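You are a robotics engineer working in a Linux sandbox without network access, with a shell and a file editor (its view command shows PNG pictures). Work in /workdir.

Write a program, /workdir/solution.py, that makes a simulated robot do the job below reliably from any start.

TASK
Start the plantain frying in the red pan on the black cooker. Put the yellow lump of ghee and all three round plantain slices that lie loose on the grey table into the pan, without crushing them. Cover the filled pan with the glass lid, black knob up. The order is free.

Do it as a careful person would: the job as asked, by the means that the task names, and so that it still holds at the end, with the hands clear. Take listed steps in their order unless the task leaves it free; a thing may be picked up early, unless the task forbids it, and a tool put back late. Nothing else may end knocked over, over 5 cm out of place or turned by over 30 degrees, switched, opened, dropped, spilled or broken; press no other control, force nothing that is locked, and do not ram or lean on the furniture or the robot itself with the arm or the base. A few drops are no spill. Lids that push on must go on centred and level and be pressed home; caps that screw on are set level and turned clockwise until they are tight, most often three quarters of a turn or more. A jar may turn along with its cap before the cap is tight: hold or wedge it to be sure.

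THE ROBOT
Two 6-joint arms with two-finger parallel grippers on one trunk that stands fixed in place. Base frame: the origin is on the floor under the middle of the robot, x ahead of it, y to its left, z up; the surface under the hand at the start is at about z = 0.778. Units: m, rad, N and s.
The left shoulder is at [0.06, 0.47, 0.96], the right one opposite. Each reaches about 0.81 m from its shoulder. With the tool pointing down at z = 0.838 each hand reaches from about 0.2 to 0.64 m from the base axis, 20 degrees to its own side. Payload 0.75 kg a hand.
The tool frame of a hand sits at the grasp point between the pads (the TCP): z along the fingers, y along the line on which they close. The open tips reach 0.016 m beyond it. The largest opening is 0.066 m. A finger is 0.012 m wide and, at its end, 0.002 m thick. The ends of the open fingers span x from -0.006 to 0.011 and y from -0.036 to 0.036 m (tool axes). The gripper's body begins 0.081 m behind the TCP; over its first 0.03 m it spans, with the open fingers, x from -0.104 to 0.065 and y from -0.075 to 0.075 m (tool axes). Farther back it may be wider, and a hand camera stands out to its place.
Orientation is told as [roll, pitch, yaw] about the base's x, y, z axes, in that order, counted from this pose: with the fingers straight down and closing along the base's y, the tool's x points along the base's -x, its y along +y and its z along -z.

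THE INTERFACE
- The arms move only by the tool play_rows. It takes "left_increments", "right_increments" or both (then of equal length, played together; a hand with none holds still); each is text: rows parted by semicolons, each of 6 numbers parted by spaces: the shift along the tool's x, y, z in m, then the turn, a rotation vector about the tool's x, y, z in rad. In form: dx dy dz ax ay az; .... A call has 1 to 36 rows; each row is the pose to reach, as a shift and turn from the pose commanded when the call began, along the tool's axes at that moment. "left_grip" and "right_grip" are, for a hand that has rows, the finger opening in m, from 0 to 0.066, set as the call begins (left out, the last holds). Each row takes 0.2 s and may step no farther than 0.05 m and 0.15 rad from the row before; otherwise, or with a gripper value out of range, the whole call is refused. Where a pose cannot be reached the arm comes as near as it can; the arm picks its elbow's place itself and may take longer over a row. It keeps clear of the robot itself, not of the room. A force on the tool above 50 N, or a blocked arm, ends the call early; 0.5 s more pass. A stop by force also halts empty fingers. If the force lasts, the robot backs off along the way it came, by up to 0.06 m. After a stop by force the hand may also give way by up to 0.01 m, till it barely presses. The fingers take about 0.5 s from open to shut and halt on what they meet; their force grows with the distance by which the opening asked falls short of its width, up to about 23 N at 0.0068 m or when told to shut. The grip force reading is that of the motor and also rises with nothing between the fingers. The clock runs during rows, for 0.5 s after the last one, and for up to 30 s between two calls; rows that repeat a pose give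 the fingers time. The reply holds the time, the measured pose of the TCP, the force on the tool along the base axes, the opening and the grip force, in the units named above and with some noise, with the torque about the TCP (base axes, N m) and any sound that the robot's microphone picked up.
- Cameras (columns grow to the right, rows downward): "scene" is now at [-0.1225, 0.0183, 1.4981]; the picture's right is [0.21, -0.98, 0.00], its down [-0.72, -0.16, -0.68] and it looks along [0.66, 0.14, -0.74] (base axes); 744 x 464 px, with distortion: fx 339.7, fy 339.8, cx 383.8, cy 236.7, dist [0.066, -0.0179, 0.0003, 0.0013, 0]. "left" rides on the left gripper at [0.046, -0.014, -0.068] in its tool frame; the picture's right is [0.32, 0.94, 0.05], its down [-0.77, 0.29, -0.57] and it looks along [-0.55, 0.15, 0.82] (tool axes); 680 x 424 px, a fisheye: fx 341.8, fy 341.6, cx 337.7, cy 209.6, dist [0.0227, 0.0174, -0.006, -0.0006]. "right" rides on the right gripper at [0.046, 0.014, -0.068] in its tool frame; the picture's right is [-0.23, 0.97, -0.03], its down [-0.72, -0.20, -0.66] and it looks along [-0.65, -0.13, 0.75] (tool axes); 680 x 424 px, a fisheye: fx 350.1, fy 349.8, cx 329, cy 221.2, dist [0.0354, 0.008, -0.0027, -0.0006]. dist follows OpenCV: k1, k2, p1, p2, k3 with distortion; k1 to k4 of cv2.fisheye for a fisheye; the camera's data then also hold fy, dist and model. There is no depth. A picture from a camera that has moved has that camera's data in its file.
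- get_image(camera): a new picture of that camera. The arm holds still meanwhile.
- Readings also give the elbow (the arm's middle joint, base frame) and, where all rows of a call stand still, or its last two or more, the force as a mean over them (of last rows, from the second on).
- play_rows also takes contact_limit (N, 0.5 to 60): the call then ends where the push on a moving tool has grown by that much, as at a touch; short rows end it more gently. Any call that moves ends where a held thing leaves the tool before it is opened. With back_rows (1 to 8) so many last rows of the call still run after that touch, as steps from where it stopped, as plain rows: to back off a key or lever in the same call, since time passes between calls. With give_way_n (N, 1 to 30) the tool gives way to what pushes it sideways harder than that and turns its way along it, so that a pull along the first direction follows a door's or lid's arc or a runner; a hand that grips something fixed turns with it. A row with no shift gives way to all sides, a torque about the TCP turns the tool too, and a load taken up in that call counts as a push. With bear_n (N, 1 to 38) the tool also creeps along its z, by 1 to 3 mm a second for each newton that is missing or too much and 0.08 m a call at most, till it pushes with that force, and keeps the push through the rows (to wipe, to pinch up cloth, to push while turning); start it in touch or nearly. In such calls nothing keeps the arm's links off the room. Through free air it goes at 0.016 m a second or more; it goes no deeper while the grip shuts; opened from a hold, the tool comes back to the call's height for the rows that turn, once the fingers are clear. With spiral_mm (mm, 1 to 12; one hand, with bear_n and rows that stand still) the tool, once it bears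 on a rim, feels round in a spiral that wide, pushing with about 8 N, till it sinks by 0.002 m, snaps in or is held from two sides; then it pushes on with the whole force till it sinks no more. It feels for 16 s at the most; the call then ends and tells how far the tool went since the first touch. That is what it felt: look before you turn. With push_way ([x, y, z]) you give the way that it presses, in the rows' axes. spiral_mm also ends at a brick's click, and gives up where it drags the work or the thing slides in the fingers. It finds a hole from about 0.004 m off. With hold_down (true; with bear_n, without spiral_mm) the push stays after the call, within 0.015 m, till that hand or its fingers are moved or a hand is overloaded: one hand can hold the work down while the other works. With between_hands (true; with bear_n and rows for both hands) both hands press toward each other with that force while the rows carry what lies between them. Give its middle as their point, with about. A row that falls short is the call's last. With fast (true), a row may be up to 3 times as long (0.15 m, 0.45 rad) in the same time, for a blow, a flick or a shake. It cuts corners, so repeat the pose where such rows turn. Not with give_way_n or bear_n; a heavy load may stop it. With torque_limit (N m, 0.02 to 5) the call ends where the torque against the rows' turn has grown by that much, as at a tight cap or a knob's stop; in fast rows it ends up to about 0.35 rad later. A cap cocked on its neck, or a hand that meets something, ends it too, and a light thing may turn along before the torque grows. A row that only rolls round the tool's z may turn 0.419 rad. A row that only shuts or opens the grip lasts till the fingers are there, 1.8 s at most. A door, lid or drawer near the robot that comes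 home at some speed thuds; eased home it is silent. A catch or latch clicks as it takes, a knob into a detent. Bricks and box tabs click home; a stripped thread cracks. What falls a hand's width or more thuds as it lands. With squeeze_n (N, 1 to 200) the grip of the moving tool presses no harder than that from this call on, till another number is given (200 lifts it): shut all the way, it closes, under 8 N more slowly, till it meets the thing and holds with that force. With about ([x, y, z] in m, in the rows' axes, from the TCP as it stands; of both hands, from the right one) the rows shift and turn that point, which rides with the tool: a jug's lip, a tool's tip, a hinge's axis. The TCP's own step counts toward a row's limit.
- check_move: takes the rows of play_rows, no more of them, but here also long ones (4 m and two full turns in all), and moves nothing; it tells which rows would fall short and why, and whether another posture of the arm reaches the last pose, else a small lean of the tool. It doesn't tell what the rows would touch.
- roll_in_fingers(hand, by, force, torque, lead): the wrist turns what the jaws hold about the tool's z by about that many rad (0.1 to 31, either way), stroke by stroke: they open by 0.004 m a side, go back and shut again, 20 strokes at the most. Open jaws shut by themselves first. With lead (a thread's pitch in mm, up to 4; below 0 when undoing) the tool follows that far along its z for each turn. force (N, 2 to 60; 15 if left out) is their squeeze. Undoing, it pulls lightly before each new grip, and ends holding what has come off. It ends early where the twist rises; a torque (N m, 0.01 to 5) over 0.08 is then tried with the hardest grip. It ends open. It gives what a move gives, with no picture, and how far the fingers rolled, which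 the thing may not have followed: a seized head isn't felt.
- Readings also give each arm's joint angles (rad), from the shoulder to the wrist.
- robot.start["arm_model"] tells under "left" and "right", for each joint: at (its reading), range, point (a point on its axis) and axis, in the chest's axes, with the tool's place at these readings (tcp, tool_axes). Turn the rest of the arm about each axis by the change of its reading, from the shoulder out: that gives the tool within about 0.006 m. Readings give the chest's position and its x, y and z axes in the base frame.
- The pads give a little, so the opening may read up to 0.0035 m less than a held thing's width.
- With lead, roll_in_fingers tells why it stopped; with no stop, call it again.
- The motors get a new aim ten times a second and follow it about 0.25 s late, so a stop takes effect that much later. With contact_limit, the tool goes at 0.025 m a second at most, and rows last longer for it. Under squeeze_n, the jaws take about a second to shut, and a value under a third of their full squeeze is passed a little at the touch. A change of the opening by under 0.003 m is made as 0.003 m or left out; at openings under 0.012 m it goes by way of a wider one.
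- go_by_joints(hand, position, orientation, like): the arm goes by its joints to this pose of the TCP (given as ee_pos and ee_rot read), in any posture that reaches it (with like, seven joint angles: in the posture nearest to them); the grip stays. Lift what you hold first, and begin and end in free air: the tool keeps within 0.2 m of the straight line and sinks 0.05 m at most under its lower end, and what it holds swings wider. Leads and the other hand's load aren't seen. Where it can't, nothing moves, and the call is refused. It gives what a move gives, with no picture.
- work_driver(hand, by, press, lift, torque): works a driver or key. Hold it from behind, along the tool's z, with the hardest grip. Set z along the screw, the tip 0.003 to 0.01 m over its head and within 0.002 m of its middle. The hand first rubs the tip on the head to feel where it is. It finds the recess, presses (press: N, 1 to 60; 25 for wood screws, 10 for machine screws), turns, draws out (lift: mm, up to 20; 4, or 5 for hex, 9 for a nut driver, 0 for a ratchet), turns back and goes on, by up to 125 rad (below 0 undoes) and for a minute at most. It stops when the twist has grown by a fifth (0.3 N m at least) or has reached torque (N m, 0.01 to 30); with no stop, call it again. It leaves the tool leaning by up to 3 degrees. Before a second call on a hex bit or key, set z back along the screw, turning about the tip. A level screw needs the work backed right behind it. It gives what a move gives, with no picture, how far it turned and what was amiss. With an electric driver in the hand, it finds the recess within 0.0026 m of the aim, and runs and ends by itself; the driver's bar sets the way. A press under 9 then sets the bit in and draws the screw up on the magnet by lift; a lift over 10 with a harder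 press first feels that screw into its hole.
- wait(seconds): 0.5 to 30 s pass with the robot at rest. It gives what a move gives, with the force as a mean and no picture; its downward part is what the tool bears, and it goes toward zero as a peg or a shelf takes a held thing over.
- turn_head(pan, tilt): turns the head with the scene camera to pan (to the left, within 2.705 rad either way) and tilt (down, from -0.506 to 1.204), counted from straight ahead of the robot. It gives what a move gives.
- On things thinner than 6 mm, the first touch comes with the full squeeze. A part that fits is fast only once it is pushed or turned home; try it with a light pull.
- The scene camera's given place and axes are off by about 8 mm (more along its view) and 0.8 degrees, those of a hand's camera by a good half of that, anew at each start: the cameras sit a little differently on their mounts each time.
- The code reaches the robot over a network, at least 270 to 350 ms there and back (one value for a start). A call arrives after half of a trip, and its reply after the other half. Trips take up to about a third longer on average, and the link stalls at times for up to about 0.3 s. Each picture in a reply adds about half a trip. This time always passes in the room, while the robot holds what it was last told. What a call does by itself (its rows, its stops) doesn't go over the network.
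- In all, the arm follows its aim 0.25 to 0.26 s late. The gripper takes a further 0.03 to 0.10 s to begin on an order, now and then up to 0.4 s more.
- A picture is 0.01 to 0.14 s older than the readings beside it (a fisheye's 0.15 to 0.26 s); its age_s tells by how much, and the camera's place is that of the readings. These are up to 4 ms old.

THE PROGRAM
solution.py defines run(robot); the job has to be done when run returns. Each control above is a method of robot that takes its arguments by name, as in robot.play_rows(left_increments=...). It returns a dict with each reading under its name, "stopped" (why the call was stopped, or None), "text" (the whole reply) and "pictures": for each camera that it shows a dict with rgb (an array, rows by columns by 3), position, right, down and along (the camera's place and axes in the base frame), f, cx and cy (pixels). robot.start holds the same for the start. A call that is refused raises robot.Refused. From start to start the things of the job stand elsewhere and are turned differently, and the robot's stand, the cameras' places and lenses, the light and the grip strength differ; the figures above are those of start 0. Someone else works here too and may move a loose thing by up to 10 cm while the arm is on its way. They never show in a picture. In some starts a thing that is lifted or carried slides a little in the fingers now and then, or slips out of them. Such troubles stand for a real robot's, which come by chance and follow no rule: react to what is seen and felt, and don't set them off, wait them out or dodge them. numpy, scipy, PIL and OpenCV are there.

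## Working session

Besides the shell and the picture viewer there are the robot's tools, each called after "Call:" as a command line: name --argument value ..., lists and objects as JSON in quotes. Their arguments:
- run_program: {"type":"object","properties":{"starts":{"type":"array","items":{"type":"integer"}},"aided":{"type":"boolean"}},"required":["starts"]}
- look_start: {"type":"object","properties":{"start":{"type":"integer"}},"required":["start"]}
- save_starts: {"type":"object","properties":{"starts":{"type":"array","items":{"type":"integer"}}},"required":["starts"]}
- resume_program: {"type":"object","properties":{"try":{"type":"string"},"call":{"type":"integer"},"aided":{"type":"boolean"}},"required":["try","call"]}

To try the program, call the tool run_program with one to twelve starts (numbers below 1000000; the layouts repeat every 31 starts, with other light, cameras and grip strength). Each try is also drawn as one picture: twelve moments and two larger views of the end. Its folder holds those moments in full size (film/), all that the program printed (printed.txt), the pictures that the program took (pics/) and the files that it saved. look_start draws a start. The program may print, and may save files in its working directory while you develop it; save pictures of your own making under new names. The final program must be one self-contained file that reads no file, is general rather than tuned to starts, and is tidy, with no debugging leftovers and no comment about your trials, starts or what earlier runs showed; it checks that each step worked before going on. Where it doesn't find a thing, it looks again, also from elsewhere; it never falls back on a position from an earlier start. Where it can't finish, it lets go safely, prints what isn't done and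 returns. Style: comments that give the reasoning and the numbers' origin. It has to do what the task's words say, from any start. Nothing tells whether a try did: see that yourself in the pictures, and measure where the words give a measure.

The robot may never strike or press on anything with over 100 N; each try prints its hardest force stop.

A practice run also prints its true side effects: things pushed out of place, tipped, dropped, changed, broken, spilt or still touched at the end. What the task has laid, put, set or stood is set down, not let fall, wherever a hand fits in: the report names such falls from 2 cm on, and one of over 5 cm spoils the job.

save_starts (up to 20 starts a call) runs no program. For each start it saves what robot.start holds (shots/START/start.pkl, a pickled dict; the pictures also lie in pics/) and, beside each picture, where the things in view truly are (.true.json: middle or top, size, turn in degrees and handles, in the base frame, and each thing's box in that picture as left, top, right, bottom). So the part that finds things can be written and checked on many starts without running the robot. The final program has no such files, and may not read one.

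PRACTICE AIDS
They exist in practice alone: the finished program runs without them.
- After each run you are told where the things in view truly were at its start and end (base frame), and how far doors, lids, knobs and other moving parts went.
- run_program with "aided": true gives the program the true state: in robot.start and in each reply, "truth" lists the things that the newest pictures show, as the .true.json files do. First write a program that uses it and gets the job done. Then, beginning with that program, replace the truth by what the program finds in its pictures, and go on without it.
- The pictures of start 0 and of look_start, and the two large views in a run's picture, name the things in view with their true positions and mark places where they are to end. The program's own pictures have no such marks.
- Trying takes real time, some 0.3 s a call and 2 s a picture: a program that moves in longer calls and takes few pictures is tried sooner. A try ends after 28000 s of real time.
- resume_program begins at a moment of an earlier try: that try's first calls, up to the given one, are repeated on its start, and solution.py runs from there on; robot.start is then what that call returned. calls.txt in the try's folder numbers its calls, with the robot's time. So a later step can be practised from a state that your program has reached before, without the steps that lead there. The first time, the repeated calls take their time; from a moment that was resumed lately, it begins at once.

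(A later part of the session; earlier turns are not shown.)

```bash
cd /workdir && wc -l src/*.py && cat src/10_head.py src/20_view.py src/30_map.py
```

```text
  100 src/10_head.py
  314 src/20_view.py
  140 src/30_map.py
  204 src/40_arm.py
  235 src/45_kitchen.py
  545 src/50_job.py
 1538 total
"""Put the ghee and the plantain slices into the pan and cover it with the lid.

The right hand moves the food, the left hand the lid. The arms' readings are some degrees
off, so all pictures go into one least-squares map that holds the things' places together
with the cameras' errors. Each thing is looked at again just before it is touched, and each
step is checked in a picture afterwards. Units: m, rad and N, in the base frame.
"""
import itertools

import cv2
import numpy as np
from scipy import ndimage
from scipy.spatial.transform import Rotation

UP = np.array([0.0, 0.0, 1.0])
DOWN = np.diag([-1.0, 1.0, -1.0])       # the tool's axes at roll = pitch = yaw = 0

# Usual sizes of the things. They only start the search; the map measures them anew.
TABLE_Z = 0.778
COOKER_HEIGHT = 0.06
COOKER_SIZE = np.array([0.31, 0.38])
PAN_DEPTH = 0.065
PAN_RADIUS = 0.118                      # inner edge of the steel rim
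LID_RADIUS = 0.119                      # middle of the lid's steel band
LID_RISE = 0.004                        # height of that band over the rim, with the lid seated
KNOB_HEIGHT = 0.055                     # middle of the knob's cap over the lid's foot
KNOB_WIDTH = 0.042
FOOD_MIDDLE = 0.006                     # half the thickness of a slice or of the ghee
FOOD_RADIUS = 0.022
PIECES = 4                              # the ghee and three slices

# The hand, in tool axes.
TIP = np.array([0.003, 0.0, 0.016])     # midway between the fingers' ends
TIP_HALF_WIDTH = 0.005
OPEN = 0.066


class Trouble(Exception):
    """A step could not be done."""


# ---------------------------------------------------------------- geometry

def unit(vectors):
    return vectors / np.linalg.norm(vectors, axis=-1, keepdims=True)


def turn(vector):
    """Rotation matrix of a rotation vector."""
    return cv2.Rodrigues(np.asarray(vector, float))[0]


def turn_vector(matrix):
    return Rotation.from_matrix(matrix).as_rotvec()


def heading(angle):
    return np.array([np.cos(angle), np.sin(angle), 0.0])


def flat(vector):
    return np.array([vector[0], vector[1], 0.0])


def apart(a, b):
    """Horizontal distance."""
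    return float(np.hypot(a[0] - b[0], a[1] - b[1]))


def on_table(places):
    """Whether places lie in the part of the room where the table is sought."""
    return (places[..., 0] > 0.2) & (places[..., 0] < 1.0) & (abs(places[..., 1]) < 0.7)


def attitude(azimuth, lean):
    """Tool axes with the fingers leaning from straight down toward the azimuth, closing level."""
    angles = np.stack(np.broadcast_arrays(azimuth, np.pi - np.asarray(lean)), -1)
    return Rotation.from_euler("ZY", angles).as_matrix()


def combinations(*ranges):
    return [grid.ravel() for grid in np.meshgrid(*ranges)]


def read_pose(reading, hand):
    axes = Rotation.from_euler("xyz", reading[hand + "_ee_rot"]).as_matrix() @ DOWN
    return np.array(reading[hand + "_ee_pos"], float), axes


def finger_outline(side, opening):
    """Corners of one finger's cross-sections, from its end to its root."""
    # z, middle in x, half width in x, thickness in y, as the hand's silhouette shows them.
    sections = [(0.016, 0.003, 0.005, 0.002), (-0.014, 0.001, 0.014, 0.016),
                (-0.026, 0.001, 0.019, 0.020), (-0.038, 0.0, 0.023, 0.024),
                (-0.048, 0.0, 0.028, 0.025), (-0.068, 0.0, 0.021, 0.026)]
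    return np.array([[x + sign * half, side * (opening / 2 + depth), z]
                     for z, x, half, thickness in sections
                     for sign in (1, -1) for depth in (thickness, 0.0)])


# ---------------------------------------------------------------- pictures

class View:
    """A picture, freed of its colour cast, with its camera's lens and place."""

    def __init__(self, camera, picture, reading):
        self.camera = camera
        self.lens = np.array([[picture["f"], 0, picture["cx"]],
                              [0, picture.get("fy", picture["f"]), picture["cy"]], [0, 0, 1.0]])
        self.distortion = np.array(picture.get("dist", np.zeros(5)), float)
        self.fisheye = picture.get("model") == "fisheye"
        axes = np.column_stack([picture["right"], picture["down"], picture["along"]])
        self.told = np.array(picture["position"], float), Rotation.from_matrix(axes).as_matrix()
        self.origin, self.axes = self.told      # Map.place corrects these
        if camera != "scene":
            self.tool = read_pose(reading, camera)
            self.opening = reading[camera + "_gripper_width"]

        # The table is grey and makes up most of the light pixels in its direction: scale it to 1.
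        rgb = picture["rgb"].astype(np.float32)
        rows, columns = np.mgrid[:rgb.shape[0]:6, :rgb.shape[1]:6].reshape(2, -1)
        places = self.on_level(self.rays(np.column_stack([columns, rows])), TABLE_Z)
        sample = rgb[rows, columns]
        light = sample.min(axis=1) >= 0.5 * np.percentile(sample.min(axis=1), 95)
        table = light & on_table(places)
        self.rgb = rgb / np.median(sample[table if table.sum() > 150 else light], axis=0)
        self.grey = self.rgb.mean(axis=2)
        self.free = np.ones(self.grey.shape, np.float32)    # 0 where a finger hides the room

    def pixels(self, local):
        """Pixels of points given in the camera's own axes."""
        x, y, z = np.moveaxis(local, -1, 0)
        k = self.distortion
        if self.fisheye:
            r = np.hypot(x, y) + 1e-12
            t = np.minimum(np.arctan2(r, z), 1.5)
            scale = t * np.polyval([k[3], k[2], k[1], k[0], 1], t * t) / r
            u, v = x * scale, y * scale
        else:
            x, y = x / z, y / z
            s = x * x + y * y
            scale = np.polyval([k[4], k[1], k[0], 1], np.minimum(s, 2.5))
            u = x * scale + 2 * k[2] * x * y + k[3] * (s + 2 * x * x)
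            v = y * scale + 2 * k[3] * x * y + k[2] * (s + 2 * y * y)
        return np.stack([u, v], -1) * self.lens.diagonal()[:2] + self.lens[:2, 2]

    def rays(self, pixels):
        """Unit rays through pixels, in the camera's own axes."""
        undistort = cv2.fisheye.undistortPoints if self.fisheye else cv2.undistortPoints
        ideal = undistort(np.array(pixels, float).reshape(-1, 1, 2), self.lens, self.distortion)
        return unit(np.column_stack([ideal[:, 0], np.ones(len(ideal))]))

    def rays_to(self, points):
        return unit((np.asarray(points) - self.origin) @ self.axes)

    def on_level(self, rays, z):
        """Where rays meet the level plane at height z."""
        ways = rays @ self.axes.T
        return self.origin + ways * (z - self.origin[2]) / np.minimum(ways[..., 2:], -0.02)

    def sample(self, image, points):
        """An image's values at a two-dimensional array of places; 0 outside the picture."""
        return cv2.remap(image, self.pixels(self.rays_to(points)).astype(np.float32), None,
                         cv2.INTER_LINEAR)

    def sees(self, points):
        return self.sample(self.free, points) > 0.99

    def finger_pixels(self, side):
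        position, axes = self.true_tool
        return self.pixels(self.rays_to(position + finger_outline(side, self.opening) @ axes.T))

    def mask_fingers(self):
        self.free[:] = 1
        for side in (1, -1):
            corners = np.rint(self.finger_pixels(side)).astype(np.int32)
            for i in range(0, len(corners) - 4, 4):
                cv2.fillConvexPoly(self.free, cv2.convexHull(corners[i:i + 8]), 0)
        self.free = cv2.erode(self.free, np.ones((9, 9), np.uint8))


def level_grid(centre, half, step, yaw=0.0):
    """Square grid of places round a centre; sampling a view there gives a plan view."""
    ticks = np.arange(-round(half / step), round(half / step) + 1) * step
    return (centre + ticks[:, None, None] * heading(yaw)
            + ticks[None, :, None] * heading(yaw + np.pi / 2))


def patches(mask, least):
    """The connected parts of a mask that have at least so many pixels."""
    count, labels, stats, _ = cv2.connectedComponentsWithStats(mask.astype(np.uint8))
    return [labels == i for i in range(1, count) if stats[i, cv2.CC_STAT_AREA] >= least]


def outline_of(patch):
    contours, _ = cv2.findContours(patch.astype(np.uint8), cv2.RETR_EXTERNAL,
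                                   cv2.CHAIN_APPROX_NONE)
    return max(contours, key=len)[:, 0]


class Blob:
    """A yellow patch of a picture, measured as a flat thing on the surface behind it."""

    def __init__(self, view, patch, yellow, surface):
        hull = cv2.convexHull(outline_of(patch))
        filled = cv2.fillConvexPoly(np.zeros(patch.shape, np.uint8), hull, 1)
        rays = view.rays(outline_of(filled))
        self.support, level = surface(view, rays.mean(axis=0))
        self.outline = view.on_level(rays, level + FOOD_MIDDLE)
        middle = self.outline.mean(axis=0)
        m = cv2.moments((1000 * (self.outline - middle)[:, :2]).astype(np.float32))
        area = max(m["m00"], 1.0)
        self.centre = middle + np.array([m["m10"], m["m01"], 0.0]) / area / 1000
        spread = np.linalg.eigvalsh([[m["mu20"], m["mu11"]], [m["mu11"], m["mu02"]]]) / area
        self.short, self.long = 4 * np.sqrt(np.maximum(spread, 0.01)) / 1000    # as an ellipse
        self.ray = view.rays_to(self.centre)
        self.steepness = unit(view.origin - self.centre)[2]
        self.yellow = np.percentile(yellow[patch], 75)
        self.solid = patch.sum() / filled.sum()

        # Loose food has only grey or black round it, unlike a part of a jar or a nut in a bowl.
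        around = (self.centre + 1.45 * (self.outline - self.centre))[None]
        self.alone = np.percentile(view.sample(yellow, around), 70) < 0.03 + 0.1 * self.yellow
        # On the table, black right beside it is the cooker or the pan, which may hide a part.
        cut = self.support == "table" and (
            (view.sample(view.grey, around) < 0.3) & view.sees(around)).mean() > 0.12
        grown = cv2.dilate(filled, np.ones((5, 5), np.uint8)) > 0
        self.whole = not cut and view.free[grown].all() and grown[1:-1, 1:-1].sum() == grown.sum()

    def is_lump(self):
        """Whether it has a slice's or the ghee's size and their plump, convex shape."""
        return (self.short > 0.024 and self.long < min(1.9 * self.short, 0.072) and self.solid > 0.8
                and self.alone)


def yellowness(view):
    """Lack of blue as a share of the brightness: under 0.06 for the table, 0.1 to 0.5 for a
    slice and more for the ghee. Red, green and dark things count as 0."""
    red, green, blue = cv2.split(cv2.GaussianBlur(view.rgb, (0, 0), 1.0))
    bright = (red + green) / 2
    share = (bright - blue) / np.maximum(bright, 0.7)
    return share * ((green > 0.55 * red) & (green < 1.25 * red) & (bright > 0.4))


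def find_food(view, surface):
    """Yellow blobs no larger than a lump of food; surface names what a ray meets, and its level."""
    yellow = yellowness(view)
    blobs = []
    for patch in patches(yellow > 0.065, 15):
        # A blurred edge truly lies about where the colour has fallen to half.
        cores = patches(patch & (yellow > 0.45 * np.percentile(yellow[patch], 75)), 15)
        blobs += [Blob(view, core, yellow, surface) for core in cores]
    return [blob for blob in blobs
            if blob.long < 0.1 and blob.short > 0.01 and blob.yellow > 0.085
            and on_table(blob.centre)]


def find_knobs(view, guess, span):
    """Middles and widths of round black blobs of the knob's size with light all round them."""
    step = span / 300
    grid = level_grid(guess, span, step)
    dark = (view.sample(cv2.GaussianBlur(view.grey, (0, 0), 0.8), grid) < 0.58) & view.sees(grid)
    # A disc of half the knob's width fits neither into the cord nor into the pan's handles.
    disc = cv2.getStructuringElement(cv2.MORPH_ELLIPSE, (int(KNOB_WIDTH / 2 / step) | 1,) * 2)
    knobs = []
    for patch in patches(cv2.morphologyEx(dark.astype(np.uint8), cv2.MORPH_OPEN, disc), disc.size):
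        places = grid[patch]
        sight = unit(places.mean(axis=0) - view.origin)
        away = unit(flat(sight))
        across = np.cross(UP, away)
        width, length = np.ptp(places @ across), np.ptp(places @ away)
        # The neck shows on the near side, so go by the far edge. The cap's edge is rounded
        # by 5 mm, which a slanting view draws out.
        far = (places @ away).max() - 0.005 * (1 / -sight[2] - 1)
        centre = ((far - width / 2) * away + ((places @ across).min() + width / 2) * across
                  + guess[2] * UP)
        around = circle(centre, np.array([1.4 * width]))
        seen = view.sees(around)
        if (0.7 < width / KNOB_WIDTH < 1.35 and 0.75 < length / width < 3
                and view.sees(circle(centre, np.array([0.6 * width]))).all()
                and seen.mean() > 0.4 and (view.sample(view.grey, around)[seen] > 0.6).mean() > 0.7):
            knobs.append((centre, width))
    return knobs


ANGLES = np.linspace(0, 2 * np.pi, 120, endpoint=False)


def circle(centre, radii):
    """Places on level circles, as an array of angles by radii."""
    ways = np.column_stack([np.cos(ANGLES), np.sin(ANGLES), np.zeros_like(ANGLES)])
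    return centre + ways[:, None, :] * np.asarray(radii)[..., None]


def brightening(view, lines):
    """On each line of places, where dark turns to light, and whether it does so clearly."""
    values = np.minimum(view.sample(view.grey, lines), 0.9)
    slope = ndimage.gaussian_filter1d(values, 1.5, axis=1, order=1, mode="nearest")
    rows, best = np.arange(len(lines)), slope.argmax(axis=1)
    last = lines.shape[1] - 1
    before = values[rows, np.maximum(best - 8, 0)]
    after = ndimage.maximum_filter1d(values, 9, axis=1)[rows, np.minimum(best + 4, last)]
    clear = ((after - before > 0.13) & (before < 0.55) & (best > 1) & (best < last - 1)
             & view.sees(lines).all(axis=1))
    return lines[rows, best], clear


def search_ring(view, guess, radii, span):
    """Centre and radius of the bright ring round a dark disc that fits the picture best."""
    step = 0.002
    grid = level_grid(guess, span + max(radii) + 0.01, step)
    plan = np.minimum(view.sample(view.grey, grid), 0.6)
    seen = cv2.erode(view.sees(grid).astype(np.uint8), np.ones((7, 7), np.uint8))
    slopes = [ndimage.gaussian_filter(plan, 1.0, order=order) * seen for order in ((1, 0), (0, 1))]
    strength = np.maximum(np.hypot(*slopes), 0.03)          # every clear edge counts alike
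    near = np.linalg.norm(grid - guess, axis=2) <= span
    best = (-1.0, guess, radii[0])
    for radius in radii:
        offsets = level_grid(np.zeros(3), radius + 0.008, step)
        distance = np.linalg.norm(offsets, axis=2) + 1e-9
        band = np.exp(-0.5 * ((distance - radius + step) / step) ** 2)
        score = sum(cv2.filter2D(slopes[i] / strength, -1, band * offsets[..., i] / distance)
                    for i in (0, 1)) / band.sum() * near
        if score.max() > best[0]:
            best = (score.max(), grid.reshape(-1, 3)[score.argmax()], radius)
    return best[1:]


def trace_ring(view, centre, radius, slack):
    """Places on the inner edge of a bright ring that lies within slack of a circle."""
    # Second harmonics allow for the oval that a slightly tilted camera makes of a circle.
    basis = np.column_stack([np.ones_like(ANGLES), np.cos(ANGLES), np.sin(ANGLES),
                             np.cos(2 * ANGLES), np.sin(2 * ANGLES)])
    shape = np.zeros(5)
    for window in (slack, 0.005):
        offsets = np.arange(-window, window, 0.0005)
        places, clear = brightening(view, circle(centre, radius + (basis @ shape)[:, None] + offsets))
        excess = np.linalg.norm(places - centre, axis=1) - radius
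        for scale in np.geomspace(window, 0.001, 8):
            weighted = basis.T * clear / (1 + ((excess - basis @ shape) / scale) ** 2) ** 2
            shape = np.linalg.solve(weighted @ basis + np.diag([0.01, 0.01, 0.01, 0.3, 0.3]),
                                    weighted @ excess)
    return places[clear & (abs(excess - basis @ shape) < 0.0015)]


def fit_circle(places):
    terms = np.column_stack([2 * places[:, :2], np.ones(len(places))])
    x, y, rest = np.linalg.lstsq(terms, (places[:, :2] ** 2).sum(axis=1), rcond=None)[0]
    return np.array([x, y, places[0, 2]]), np.sqrt(rest + x * x + y * y)


def find_band(view, guess, span):
    """Centre of the pan's rim or of the lid's steel band, as a narrow light ring at that level."""
    step = 0.001
    grid = level_grid(guess, span + LID_RADIUS + 0.02, step)
    # In blue, the pan's red wall is dark too. The top-hat keeps what is under 23 mm wide.
    disc = cv2.getStructuringElement(cv2.MORPH_ELLIPSE, (23, 23))
    narrow = cv2.morphologyEx(view.sample(view.rgb[..., 2].copy(), grid), cv2.MORPH_TOPHAT, disc)
    scores = []
    for radius in LID_RADIUS * np.linspace(0.98, 1.02, 5):
        distance = np.linalg.norm(level_grid(np.zeros(3), radius + 0.01, step), axis=2)
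        band = np.exp(-0.5 * ((distance - radius) / 0.003) ** 2)
        scores.append(cv2.filter2D(np.minimum(narrow, 0.6), -1, band / band.sum())
                      * (np.linalg.norm(grid - guess, axis=2) <= span))
    score = max(scores, key=np.max)
    peak = np.maximum(score - 0.95 * score.max(), 1e-12)
    return np.tensordot(peak, grid, 2) / peak.sum()


def trace_edge(view, start, along, outward, length, slack, skew):
    """Places on a straight edge, dark within and light outward, within slack and skew of a line."""
    steps = np.arange(0.0, length, 0.004)
    lines = (start + steps[:, None, None] * along
             + np.arange(-slack, slack, 0.0005)[None, :, None] * outward)
    # Several short windows, so that another edge or a finger nearby doesn't hide this one.
    found = [brightening(view, lines[:, i:i + 40]) for i in range(0, lines.shape[1] - 39, 20)]
    places = np.concatenate([places[clear] for places, clear in found])
    if len(places):     # print on the cooker is bright too, but only the table stays bright
        beyond = places[:, None] + np.linspace(0.004, 0.014, 6)[:, None] * outward
        places = places[view.sample(view.grey, beyond).min(axis=1) > 0.45]
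    _, first = np.unique(np.round(places / 0.001), axis=0, return_index=True)
    places = places[first]
    best = places[:0]
    for slant in np.arange(-skew, skew, 0.008) if len(places) else ():
        offset = (places - start) @ (outward + slant * along)
        agree = abs(offset[:, None] - offset) < 0.0013
        if agree.sum(axis=1).max() > len(best):
            best = places[agree[agree.sum(axis=1).argmax()]]
    return best


def find_fingertip(view, grey, side):
    """Pixel of an open finger's outer tip; None unless it stands out against a light ground."""
    rows, columns = np.indices(grey.shape)

    def disc(centre, radius):
        return np.hypot(columns - centre[0], rows - centre[1]) < radius

    outline = view.finger_pixels(side)
    guess, root = outline[0], outline[8:12].mean(axis=0)
    near = disc(guess, 65)                      # the mount's error is up to 45 pixels
    dark = grey < np.percentile(grey[near], [5, 70]).mean()
    parts = patches(near & dark, 200)
    if not parts:
        return None
    edge = outline_of(max(parts, key=np.sum))
    # The tip is the corner that juts out between the finger's back and its blunt end.
    way = unit(unit(guess - root) + unit(guess - outline[3]))
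    tip = edge[(edge @ way).argmax()]
    wedge = all(0.12 < dark[disc(tip, radius)].mean() < 0.42 for radius in (12, 25))
    clear = not dark[disc(tip + 14 * way, 10)].any()
    return tip if wedge and clear and np.linalg.norm(tip - guess) < 45 else None


# ---------------------------------------------------------------- the map

class Touch:
    """The moment at which a hand's fingertips rest on the table; the map takes it like a view."""

    def __init__(self, hand, reading):
        self.camera = hand
        self.tool = self.told = read_pose(reading, hand)
        self.opening = reading[hand + "_gripper_width"]


class Map:
    """Least-squares estimate of the things' places and of the cameras' and arms' errors."""

    PIXEL = 0.003       # the angle of one pixel, taken as the error of a sighting

    def __init__(self, arms):
        self.arms = arms
        self.value, self.prior = {}, {}
        self.sightings = {}                 # view: [(kind, landmark, rays)]
        self.latest = {}                    # hand: its newest view in the map
        # A camera's error is a turn and a shift, of the sizes that the robot's data state.
        self.add("scene", np.zeros(6), [0.012] * 3 + [0.008, 0.008, 0.012])
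        for hand in arms:
            self.add((hand, "mount"), np.zeros(6), [0.008] * 3 + [0.005] * 3)
            # An arm's error is an offset of each joint, largest in the wrist, and a sag.
            self.add((hand, "arm"), np.zeros(9), [0.02] * 3 + [0.045] * 3 + [0.003, 0.003, 0.006])
        self.add("table", [TABLE_Z], [0.04])

    def add(self, name, value, spread):
        self.value[name] = np.array(value, float)
        self.prior[name] = np.array(value, float), np.array(spread, float)

    def landmark(self, place, height, height_spread, extra=0.0, extra_spread=1.0):
        """A new landmark: x, y, its height over the table and a radius or a direction."""
        name = len(self.value)
        self.add(name, [place[0], place[1], height, extra], [0.1, 0.1, height_spread, extra_spread])
        return name

    @property
    def table(self):
        return self.value["table"][0]

    def where(self, landmark):
        return self.value[landmark][:3] + self.table * UP

    def extra(self, landmark):
        return self.value[landmark][3]

    def arm_error(self, hand, twists, view=None):
        """Turn and shift from the read pose of the TCP to its true pose."""
        offsets = self.value[hand, "arm"]
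        error = twists @ (offsets[:6] + self.value.get(view, 0.0))
        return turn(error[:3]), error[3:] + offsets[6:]

    def place(self, view):
        """Put a view's camera where the map now holds it to have been."""
        origin, axes = view.told
        if view.camera == "scene":
            error = self.value["scene"]
            view.origin, view.axes = origin + axes @ error[3:], axes @ turn(error[:3])
            return
        position, tool = view.tool
        if not hasattr(view, "twists"):
            view.twists = self.arms[view.camera].twists(position, tool)
        twist, shift = self.arm_error(view.camera, view.twists, view)
        mount = self.value[view.camera, "mount"]
        view.true_tool = position + shift, twist @ tool
        view.origin = position + shift + twist @ (origin - position + tool @ mount[3:])
        view.axes = twist @ axes @ turn(mount[:3])

    def note(self, view, kind, landmark, rays):
        if view not in self.sightings and view.camera != "scene":
            # The joints' play makes each posture's error a little different.
            self.add(view, np.zeros(6), [0.0015] * 3 + [0.008, 0.006, 0.008])
            self.latest[view.camera] = view
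        self.sightings.setdefault(view, []).append((kind, landmark, rays))

    def misfits(self, view):
        """For each sighting of a view, how far it is from the map, in standard errors."""
        self.place(view)
        misfits = []
        for kind, landmark, rays in self.sightings[view]:
            if kind == "point":
                misfit = (view.rays_to(self.where(landmark)) - rays) / self.PIXEL
                misfit /= np.hypot(1, 0.001 / self.PIXEL    # a lump's middle is vague by 1 mm
                                   / np.linalg.norm(self.where(landmark) - view.origin))
            elif kind == "width":
                distance = np.linalg.norm(self.where(landmark) - view.origin)
                misfit = np.array([self.extra(landmark) / distance - rays]) / (2 * self.PIXEL)
            elif kind in ("tips", "touch"):
                position, tool = view.true_tool
                ends = np.array([finger_outline(side, view.opening)[:4] for side in (1, -1)])
                ends = position + ends @ tool.T
                misfit = ((view.rays_to(ends[:, 0]) - rays).ravel() / self.PIXEL if kind == "tips"
                          else np.array([ends[..., 2].min() - self.table]) / 0.0007)
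            else:
                middle, extra = self.where(landmark), self.extra(landmark)
                places = view.on_level(rays, middle[2])
                if kind == "ring":
                    off = np.linalg.norm(places - middle, axis=1) - extra
                else:
                    off = (places - middle) @ heading(extra - (kind == "right edge") * np.pi / 2)
                # Neighbouring places on a curve err alike; ten of them count as one.
                misfit = off / np.linalg.norm(places - view.origin, axis=1) / self.PIXEL / 10 ** 0.5
            misfits.append(misfit)
        return misfits

    def solve(self, tolerances=(20, 6, 3)):
        """Gauss-Newton steps that give less and less weight to sightings that don't fit."""
        ends = np.cumsum([len(value) for value in self.value.values()])
        slots = {name: np.arange(end - len(value), end)
                 for (name, value), end in zip(self.value.items(), ends)}
        mean, spread = (np.concatenate([prior[i] for prior in self.prior.values()]) for i in (0, 1))
        for tolerance in tolerances:
            normal = np.diag(spread ** -2.0)
            gradient = (np.concatenate(list(self.value.values())) - mean) / spread ** 2
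            for view, sightings in self.sightings.items():
                names = ["scene"] if view.camera == "scene" else [
                    (view.camera, "arm"), (view.camera, "mount"), view]
                names += dict.fromkeys(["table"] + [s[1] for s in sightings if s[1] is not None])
                misfits = self.misfits(view)
                weight = np.concatenate([np.full(len(m), 1 / (1 + m @ m / tolerance ** 2))
                                         for m in misfits])
                misfit, slopes = np.concatenate(misfits), []
                for name in names:
                    for i in range(len(self.value[name])):
                        self.value[name][i] += 1e-5
                        slopes.append((np.concatenate(self.misfits(view)) - misfit) / 1e-5)
                        self.value[name][i] -= 1e-5
                slopes, used = np.array(slopes), np.concatenate([slots[name] for name in names])
                normal[np.ix_(used, used)] += slopes * weight @ slopes.T
                gradient[used] += slopes * weight @ misfit
            step = np.linalg.solve(normal, gradient)
            for name, slot in slots.items():
                self.value[name] -= step[slot]
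        for view in self.sightings:
            self.place(view)
```

```bash
cd /workdir && cat src/40_arm.py
```

```text
# ---------------------------------------------------------------- the arms

class Arm:
    """One arm's geometry and moves. Targets are true places of the point between the fingertips.

    The shoulder's friction makes a rising hand trail its command by up to 4 cm, a sinking one
    by a few millimetres. So every exact place is approached from above, and lifts are generous.
    """

    def __init__(self, job, hand):
        self.job, self.hand = job, hand
        start = job.reading
        model = start["arm_model"][hand]
        shoulder, elbow, wrist = (np.array(model["point"][i]) for i in (1, 3, 5))
        self.shoulder = shoulder + start["chest position"]
        self.upper, self.fore = np.linalg.norm(elbow - shoulder), np.linalg.norm(wrist - elbow)
        self.wrist = np.array(model["tool_axes"]) @ (wrist - model["tcp"])
        self.least_rise = (np.arcsin((elbow - shoulder)[2] / self.upper)
                           - (model["range"][1][1] - model["at"][1]))
        self.command = read_pose(start, hand)
        self.frictions = []                     # the bearing after each move of a sinking shoulder
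        camera, (position, axes) = start["pictures"][hand], self.command
        self.lens = (camera["position"] - position) @ axes
        along, down = (np.array(camera[way]) @ axes for way in ("along", "down"))
        self.camera_body = self.lens - 0.01 * along
        self.sight = unit(along - 0.43 * down)  # between the picture's top and the fingertips

    # Geometry; position and axes are the TCP's and may be stacks of them.

    def azimuth(self, place):
        return np.arctan2(place[1] - self.shoulder[1], place[0] - self.shoulder[0])

    def posture(self, position, axes):
        """Elbow, wrist, and by how much the wrist could go farther out."""
        wrist = position + axes @ self.wrist
        span = wrist - self.shoulder
        out, length = unit(span * [1, 1, 0]), np.linalg.norm(span, axis=-1, keepdims=True)
        slope = np.arcsin(span[..., 2:] / length)

        def elbow_at(rise):
            return self.shoulder + self.upper * (np.cos(rise) * out + np.sin(rise) * UP)

        cosine = (self.upper ** 2 + length ** 2 - self.fore ** 2) / (2 * self.upper * length)
        # Reach ends at the shoulder's stop, or with the elbow 0.24 rad short of straight.
        farthest = elbow_at(np.maximum(self.least_rise, slope + 0.12))
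        return (elbow_at(slope + np.arccos(np.clip(cosine, -1, 1))), wrist,
                self.fore - np.linalg.norm(wrist - farthest, axis=-1))

    def reaches(self, position, axes, spare=0.001):
        """In reach, and with the wrist bent down: a straight one can't turn the hand sideways."""
        elbow, wrist, left = self.posture(position, axes)
        under = unit(np.cross(np.cross(UP, wrist - self.shoulder), wrist - elbow))
        return (left > spare) & ((under * axes[..., 2]).sum(-1) > 0.2)

    def bend(self, position, axes):
        """The elbow's angle. Under about 1 rad, the hand bobs by millimetres at every order."""
        length = np.linalg.norm(position + axes @ self.wrist - self.shoulder, axis=-1)
        return 2 * np.arccos(np.minimum(length / (self.upper + self.fore), 1))

    def twists(self, position, axes):
        """Turn and shift of the TCP for one radian of each joint, as columns."""
        elbow, wrist, _ = self.posture(position, axes)
        side, forearm = unit(np.cross(UP, wrist - self.shoulder)), unit(wrist - elbow)
        lines = [(UP, self.shoulder), (side, self.shoulder), (side, elbow), (forearm, wrist),
                 (unit(np.cross(forearm, axes[:, 2])), wrist), (axes[:, 2], wrist)]
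        return np.array([[*axis, *np.cross(axis, position - point)] for axis, point in lines]).T

    def body(self, opening):
        """The hand's outline as balls (x, y, z, radius) in tool axes."""
        points = [*finger_outline(1, opening), *finger_outline(-1, opening)]
        points += itertools.product((-0.021, 0.021), np.linspace(-0.075, 0.075, 11),
                                    (-0.081, -0.1))                                     # rail
        points += itertools.product((-0.104, -0.06), (-0.022, 0.022), (-0.085, -0.12))  # bracket
        balls = [(*point, 0.0) for point in points] + [(*self.camera_body, 0.013)]
        return np.array(balls + [(-0.008, 0.0, z, 0.03) for z in (-0.12, -0.16, -0.2)])

    # Readings.

    def error(self, position, axes):
        world = self.job.map
        return world.arm_error(self.hand, self.twists(position, axes), world.latest.get(self.hand))

    def wrist_error(self):
        position, axes = read_pose(self.job.reading, self.hand)
        twist, shift = self.error(position, axes)
        return shift + (twist - np.eye(3)) @ axes @ self.wrist

    def pose(self):
        """True place of the point between the fingertips, and the tool's true axes."""
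        position, axes = read_pose(self.job.reading, self.hand)
        twist, shift = self.error(position, axes)
        return position + shift + twist @ axes @ TIP, twist @ axes

    @property
    def tip(self):
        return self.pose()[0]

    @property
    def opening(self):
        return self.job.reading[self.hand + "_gripper_width"]

    @property
    def bearing(self):
        """The moment in N m that holds the shoulder up besides its motor: friction and touch.
        Unlike the force reading itself, it is free of the elbow's friction."""
        position, axes = read_pose(self.job.reading, self.hand)
        lever = position + axes @ self.wrist - self.shoulder
        return np.cross(lever, self.job.reading[self.hand + "_force"]) @ unit(np.cross(lever, UP))

    def touches(self):
        """Friction at rest is a quarter more than in motion; 0.9 N m is three times the noise."""
        return self.bearing > 1.25 * np.percentile(self.frictions or [2.5], 75) + 0.9

    # Moves.

    def call(self, rows, **options):
        text = ";".join(" ".join(f"{number:.5f}" for number in row) for row in rows)
        before = self.job.reading[self.hand + "_joint angles"][1]
        self.job.reading = self.job.robot.play_rows(**{self.hand + "_increments": text}, **options)
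        position, axes = read_pose(self.job.reading, self.hand)
        trace('%.1f'%self.job.reading['clock'],self.hand[0],len(rows),'cmd',self.command[0],'err',np.round(1000*(position-self.command[0]),1),np.round(np.degrees(turn_vector(axes@self.command[1].T)),1),'b %.1f'%self.bearing,'w',self.opening,self.job.reading[self.hand+'_grasp_force'],'q',self.job.reading[self.hand+'_joint angles'],self.job.reading['stopped']) #dbg
        astray = (np.linalg.norm(position - self.command[0]) > 0.08
                  or np.linalg.norm(turn_vector(axes.T @ self.command[1])) > 0.22)
        if self.job.reading["stopped"] or astray:
            self.command = position, axes       # the next rows count from where it halted
            raise Trouble(f"the {self.hand} arm halted: {self.job.reading['stopped'] or 'short'}")
        if self.job.reading[self.hand + "_joint angles"][1] > before + 0.012:
            self.frictions.append(self.bearing)

    def play(self, position, axes, pace):
        """Go straight to a commanded pose of the TCP, easing in and out; pace 1 is the fastest."""
        while True:
            start, frame = self.command
            whole = np.concatenate([(position - start) @ frame, turn_vector(frame.T @ axes)])
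            # Easing makes the longest row pi / 2 times the mean; rows allow 0.05 m and 0.15 rad.
            rows = max(np.linalg.norm(whole[:3]) / 0.03, np.linalg.norm(whole[3:]) / 0.09) / pace
            share = min(1.0, 35 / max(rows, 1))
            whole *= share
            self.command = start + frame @ whole[:3], frame @ turn(whole[3:])
            ease = 0.5 - 0.5 * np.cos(np.linspace(0, np.pi, int(rows * share) + 2)[1:])
            self.call(ease[:, None] * whole)
            if share == 1.0:
                return

    def resync(self):
        """Rows count from the last command, which drifts where one falls short; this sets it anew."""
        position, axes = self.command
        self.job.reading = self.job.robot.go_by_joints(
            hand=self.hand, position=position.tolist(),
            orientation=Rotation.from_matrix(axes @ DOWN).as_euler("xyz").tolist(),
            like=[float(angle) for angle in self.job.reading[self.hand + "_joint angles"]])

    def move(self, tip, axes, pace=1.0):
        """Bring the fingertips to a place; the hand leans more or less where reach demands it."""
        side = unit(np.cross(tip - self.shoulder, UP))
        for lean in sorted(np.arange(-50, 100) * 0.01, key=abs):
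            true_axes = turn(lean * side) @ axes
            position = tip - true_axes @ TIP
            twist, shift = self.error(position, true_axes)
            if self.reaches(position - shift, twist.T @ true_axes):
                return self.play(position - shift, twist.T @ true_axes, pace)
        raise Trouble(f"{np.round(tip, 2)} is out of the {self.hand} arm's reach")

    def nudge(self, shift, pace=0.5):
        """Shift the fingertips a little by waist, shoulder and wrist. The elbow stays, since
        a nearly straight arm would turn each of its millimetres into several in height."""
        position, axes = self.command
        goal = position + axes @ TIP + shift
        for _ in range(4):
            tip, wrist = position + axes @ TIP, position + axes @ self.wrist
            side = unit(np.cross(UP, wrist - self.shoulder))
            lines = [(side, wrist), (side, self.shoulder), (UP, self.shoulder)]
            effect = np.column_stack([np.cross(axis, tip - point) for axis, point in lines])
            for (axis, point), angle in zip(lines, np.linalg.solve(effect, goal - tip)):
                swing = turn(axis * angle)
                position, axes = point + swing @ (position - point), swing @ axes
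        self.play(position, axes, pace)

    def swing_up(self, height, pace=0.5):
        """Raise the command by the shoulder alone, which always stays within reach."""
        position, axes = self.command
        side = unit(np.cross(position + axes @ self.wrist - self.shoulder, UP))
        swing = turn(side * height / apart(position, self.shoulder))
        self.play(self.shoulder + swing @ (position - self.shoulder), swing @ axes, pace)

    def descend(self, goal, beyond=0.0):
        """Sink onto a place in ever shorter steps, each making good the sideways error, and on
        by up to beyond. Ends at a touch, and tells whether there was one."""
        for _ in range(25):
            gap = goal - self.tip
            if gap[2] > beyond - 0.0015:
                return False
            # The arm gives about 1 mm for each newton, so a last step of 3 mm touches lightly.
            sideways = np.clip(flat(gap), -0.012, 0.012) * (gap[2] < -0.003)
            self.nudge(sideways + min(0.6 * gap[2], -0.003) * UP)
            if self.touches():
                return True
        raise Trouble(f"the {self.hand} hand doesn't come down")

    def grip(self, opening, squeeze):
        self.call(np.zeros((1, 6)), squeeze_n=squeeze,
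                  **{self.hand + "_grip": float(np.clip(opening, 0, OPEN))})
```

```bash
cd /workdir && cat src/45_kitchen.py
```

```text
# ---------------------------------------------------------------- what is where

class Food:
    """A piece of food outside the pan."""

    def __init__(self, landmark, blob):
        self.landmark, self.support = landmark, blob.support
        self.shape = blob                   # the sighting from most nearly above
        self.yellows = []                   # its colour in each picture of the hand's camera
        self.last = None                    # the view and the ray of the newest sighting
        self.grasp = self.seat = None       # the tool's axes as it was taken; its place in them


class Kitchen(Map):
    """The map, with the things of the job as its landmarks."""

    # The pan's cross-section, as shares of its radius and depth: floor, wall, rim and handle.
    PAN_PROFILE = np.array([(0.0, 0.06), (0.62, 0.06), (0.85, 0.3), (1.0, 1.0), (1.25, 1.42),
                            (1.39, 1.42)])

    def __init__(self, arms):
        super().__init__(arms)
        self.pan = self.cooker = self.knob = None       # the cooker's is its far right corner
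        self.rim_ray = None                 # from the head's camera to the middle of the pan's rim
        self.open_views = {hand: [] for hand in arms}   # taken with the fingers wide open
        self.tips = {hand: {1: [], -1: []} for hand in arms}
        self.food = []
        self.filling = []                   # places of the food in the pan, from its centre

    def level(self, support):
        top = self.where(self.cooker)[2]
        return {"table": self.table, "cooker": top, "pan": top + 0.004}[support]

    def spot(self, food):
        """A piece's place, on the line of its newest sighting in case it was moved a little."""
        view, ray = food.last
        sight = view.axes @ ray
        return view.origin + sight * (sight @ (self.where(food.landmark) - view.origin))

    def beside_cooker(self, points):
        """Horizontal distance from the cooker. Its corners are rounded by 15 mm, and its far
        side lies 3 mm beyond the edge that the pictures show."""
        ahead, left = (heading(self.extra(self.cooker) + angle) for angle in (0, np.pi / 2))
        local = (points - self.where(self.cooker) - 0.003 * ahead) @ np.column_stack([-ahead, left])
        beyond = np.maximum(abs(local - COOKER_SIZE / 2) - COOKER_SIZE / 2 + 0.015, 0)
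        return np.maximum(np.linalg.norm(beyond, axis=-1) - 0.015, 0)

    def surface(self, view, ray):
        """What a piece of food on this ray lies on, and that surface's level."""
        rim = self.where(self.pan)
        if apart(view.on_level(ray, rim[2]), rim) < self.extra(self.pan):
            support = "pan"
        elif self.beside_cooker(view.on_level(ray, self.level("cooker"))) == 0:
            support = "cooker"
        else:
            support = "table"
        return support, self.level(support)

    def clearance(self, points, but=None):
        """Distance of points from cooker, pan and food, each taken as solid down to the table,
        so that a hand which is clear stays clear on its way straight up."""
        def distance(sideways, top):
            return np.hypot(np.maximum(sideways, 0), np.maximum(points[..., 2] - top, 0))

        def radius(centre):
            return np.linalg.norm((points - centre)[..., :2], axis=-1)

        rim, top = self.where(self.pan), self.level("cooker")
        least, out = distance(self.beside_cooker(points), top), radius(rim)
        for share in np.linspace(*self.PAN_PROFILE[[1, -1], 0], 15)[1:]:
            height = top + (rim[2] - top) * np.interp(share, *self.PAN_PROFILE.T)
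            least = np.minimum(least, distance(abs(out - share * self.extra(self.pan)), height))
        lumps = [self.where(food.landmark) for food in self.food if food is not but]
        for lump in lumps + [rim + offset for offset in self.filling]:
            least = np.minimum(least, distance(radius(lump) - FOOD_RADIUS, lump[2] + FOOD_MIDDLE))
        return least

    # Sightings.

    def note_fingertips(self, view):
        """The open fingers' tips, seen by the hand's own camera, show how that camera sits.
        The room passes behind them, so only they stay dark in all pictures so far."""
        views, tips = self.open_views[view.camera], self.tips[view.camera]
        if view.opening < OPEN - 0.002 or all(len(found) >= 3 for found in tips.values()):
            return
        views.append(view)
        brightest = np.max([cv2.GaussianBlur(each.grey, (0, 0), 0.7) for each in views], axis=0)
        for side, found in tips.items():
            tip = find_fingertip(view, brightest, side)
            found += [] if tip is None else [tip]
        if all(tips.values()):
            self.sightings.get(views[0], []).clear()        # one sighting holds the median of all
            self.note(views[0], "tips", None,
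                      view.rays([np.median(found, axis=0) for found in tips.values()]))
            self.solve((200, 20))
            self.place(view)
        print('tips',view.camera,{s:np.array(t).tolist() for s,t in tips.items()},self.value[view.camera,"mount"]*1000) #dbg

    def rim_in(self, view, span):
        """Places on the pan's rim, sought within span of where it was; None if it isn't seen."""
        if self.pan is None:
            guess, radius = np.array([0.47, 0.0, self.table + COOKER_HEIGHT + PAN_DEPTH]), PAN_RADIUS
        else:
            guess, radius = self.where(self.pan), self.extra(self.pan)
        ring = search_ring(view, guess, radius * np.linspace(0.9, 1.1, 11), span)
        places = trace_ring(view, *ring, 0.01)
        print('  rim',view.camera,len(places),*( [fit_circle(places)[0]-guess,'%.4f'%fit_circle(places)[1]] if len(places)>5 else [])) #dbg
        return places if len(places) > 0.3 * len(ANGLES) else None

    def note_pan(self, view, doubt):
        """Enter the rim. If it is farther off than the camera can err, the pan has been moved."""
        places = self.rim_in(view, 0.25 if self.pan is None else 0.13)
        if places is None:
            return False
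        centre = fit_circle(places)[0]
        if self.pan is None:
            self.pan = self.landmark(centre, COOKER_HEIGHT + PAN_DEPTH, 0.004, PAN_RADIUS, 0.004)
        elif apart(centre, self.where(self.pan)) > doubt:
            print('  PAN MOVED') #dbg
            height, radius = self.value[self.pan][2:]
            self.pan = self.landmark(centre, height, 0.001, radius, 0.001)
        self.note(view, "ring", self.pan, view.rays_to(places))
        if view.camera == "scene":
            self.rim_ray = view.rays_to(find_band(view, centre, 0.01))
        return True

    def find_cooker(self, view):
        """Trace the right and the far edge of the black top that the pan stands on."""
        middle = flat(self.where(self.pan)) + (self.table + COOKER_HEIGHT) * UP
        ahead, left = heading(0.0), heading(np.pi / 2)
        right = trace_edge(view, middle - 0.16 * (ahead + left), ahead, -left, 0.32, 0.12, 0.35)
        if len(right) < 20:
            return False
        yaw = np.arctan(np.polyfit(right[:, 0], right[:, 1], 1)[0])
        ahead, left = heading(yaw), heading(yaw + np.pi / 2)
        start = middle + 0.16 * ahead + (right.mean(axis=0) - middle) @ left * left
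        far = trace_edge(view, start, left, ahead, COOKER_SIZE[1], 0.1, 0.04)
        if len(far) < 10:
            return False
        corner = start + (far.mean(axis=0) - start) @ ahead * ahead
        self.cooker = self.landmark(corner, COOKER_HEIGHT, 0.002, yaw, 0.1)
        return True

    def note_cooker(self, view, doubt):
        corner, yaw = self.where(self.cooker), self.extra(self.cooker)
        ahead, left = heading(yaw), heading(yaw + np.pi / 2)
        for kind, along, outward, length in (("far edge", left, ahead, COOKER_SIZE[1]),
                                             ("right edge", -ahead, -left, COOKER_SIZE[0])):
            # From outside, the cooker's side shows, and the outline is its foot instead.
            if (view.origin - corner) @ outward < -0.01:
                places = trace_edge(view, corner, along, outward, length, doubt + 0.01, 0.15)
                if len(places) >= 10:
                    self.note(view, kind, self.cooker, view.rays_to(places))

    def note_food(self, view, doubt, discover=True):
        """Enter the loose food that a view shows whole; gives the blob of each piece seen."""
        blobs = [blob for blob in find_food(view, self.surface)
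                 if blob.whole and blob.support != "pan"]
        seen = {}
        if blobs and self.food:
            places = np.array([self.where(food.landmark) for food in self.food])
            sights = unit(places - view.origin)[:, None]
            gaps = np.array([blob.centre for blob in blobs]) - places[:, None]
            gaps -= sights * (gaps * sights).sum(axis=2, keepdims=True)     # square to the sight
            # The camera's error shifts all pieces alike, by no more than doubt.
            shifts = [np.zeros(3)] + [gap for gap in gaps.reshape(-1, 3) if gap @ gap < doubt ** 2]
            shift = min(shifts, key=lambda s: 0.2 * np.linalg.norm(s) + np.minimum(
                np.linalg.norm(gaps - s, axis=2).min(axis=1), 0.015).sum())
            for food, misses in zip(self.food, np.linalg.norm(gaps - shift, axis=2)):
                if misses.min() < 0.012 and blobs[misses.argmin()] not in seen.values():
                    seen[food] = blobs[misses.argmin()]
            print('  food shift',shift*1000,'matched',len(seen),'of',len(self.food)) #dbg
        for blob in blobs:
            if discover and blob.is_lump() and blob not in seen.values():
                landmark = self.landmark(blob.centre, blob.centre[2] - self.table, 0.002)
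                self.food.append(Food(landmark, blob))
                seen[self.food[-1]] = blob
                print('  new food',view.camera,blob.support,blob.centre,'%.0f/%.0f y%.2f'%(blob.short*1e3,blob.long*1e3,blob.yellow)) #dbg
        for food, blob in seen.items():
            self.note(view, "point", food.landmark, blob.ray)
            food.last = view, blob.ray
            if view.camera != "scene":
                if not food.yellows or blob.steepness > food.shape.steepness:
                    food.shape = blob
                food.yellows.append(blob.yellow)
        return seen

    def note_filling(self, view):
        """Count the pieces in the pan as discs that fit into its yellow; foam is too fine."""
        rim, step = self.where(self.pan), 0.001
        grid = level_grid(flat(rim) + (self.level("pan") + FOOD_MIDDLE) * UP, 0.11, step)
        yellow = view.sample(yellowness(view), grid) > 0.085
        yellow &= np.linalg.norm((grid - rim)[..., :2], axis=2) < 0.105
        self.filling = []
        while True:
            depth = ndimage.distance_transform_edt(yellow) * step
            if depth.max() < 0.4 * FOOD_RADIUS:
                print('  filling',np.array(self.filling)[...,:2].round(3).tolist()) #dbg
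                return
            middle = grid.reshape(-1, 3)[depth.argmax()]
            self.filling.append(middle - rim)
            yellow &= np.linalg.norm(grid - middle, axis=2) > 1.2 * FOOD_RADIUS

    def note_knob(self, view, guess, doubt):
        """Enter the lid's knob; if it is farther off than the camera can err, it has been moved."""
        knobs = find_knobs(view, flat(guess) + (self.table + KNOB_HEIGHT) * UP, 0.18)
        print('  knobs',view.camera,[((k-guess).round(4),round(w,4)) for k,w in knobs]) #dbg
        if not knobs:
            return False
        knob, width = min(knobs, key=lambda found: apart(found[0], guess))
        ray, distance = view.rays_to(knob), np.linalg.norm(knob - view.origin)
        if (self.knob is None
                or np.linalg.norm(view.rays_to(self.where(self.knob)) - ray) * distance > doubt):
            self.knob = self.landmark(knob, KNOB_HEIGHT, 0.003, KNOB_WIDTH, 0.001)
        self.note(view, "point", self.knob, ray)
        self.note(view, "width", self.knob, width / distance)
        self.solve()
        return True

    def cord_side(self, view):
        """The way from the knob to where the black cord lies on the lid's band; 0 if it doesn't."""
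        band = flat(self.where(self.knob)) + (self.table + 0.015) * UP
        darkest = view.sample(view.grey, circle(band, LID_RADIUS + np.arange(-7, 15) * 0.002))
        pull = np.maximum(0.55 - darkest.min(axis=1), 0) @ circle(np.zeros(3), [1.0])[:, 0]
        print('  cord',pull) #dbg
        return unit(pull) if np.linalg.norm(pull) > 3 else np.zeros(3)      # 3: some 6 cm of cord

    def lid_offset(self, view, rise):
        """From the pan's rim to the lid's band, if that is so much higher. The head's camera
        has seen both from one place, so its error drops out."""
        seated = view.on_level(self.rim_ray, self.where(self.pan)[2]) + rise * UP
        print('  lid ring',find_band(view, seated, 0.05) - seated);lidtruth() #dbg
        return find_band(view, seated, 0.05) - seated
```

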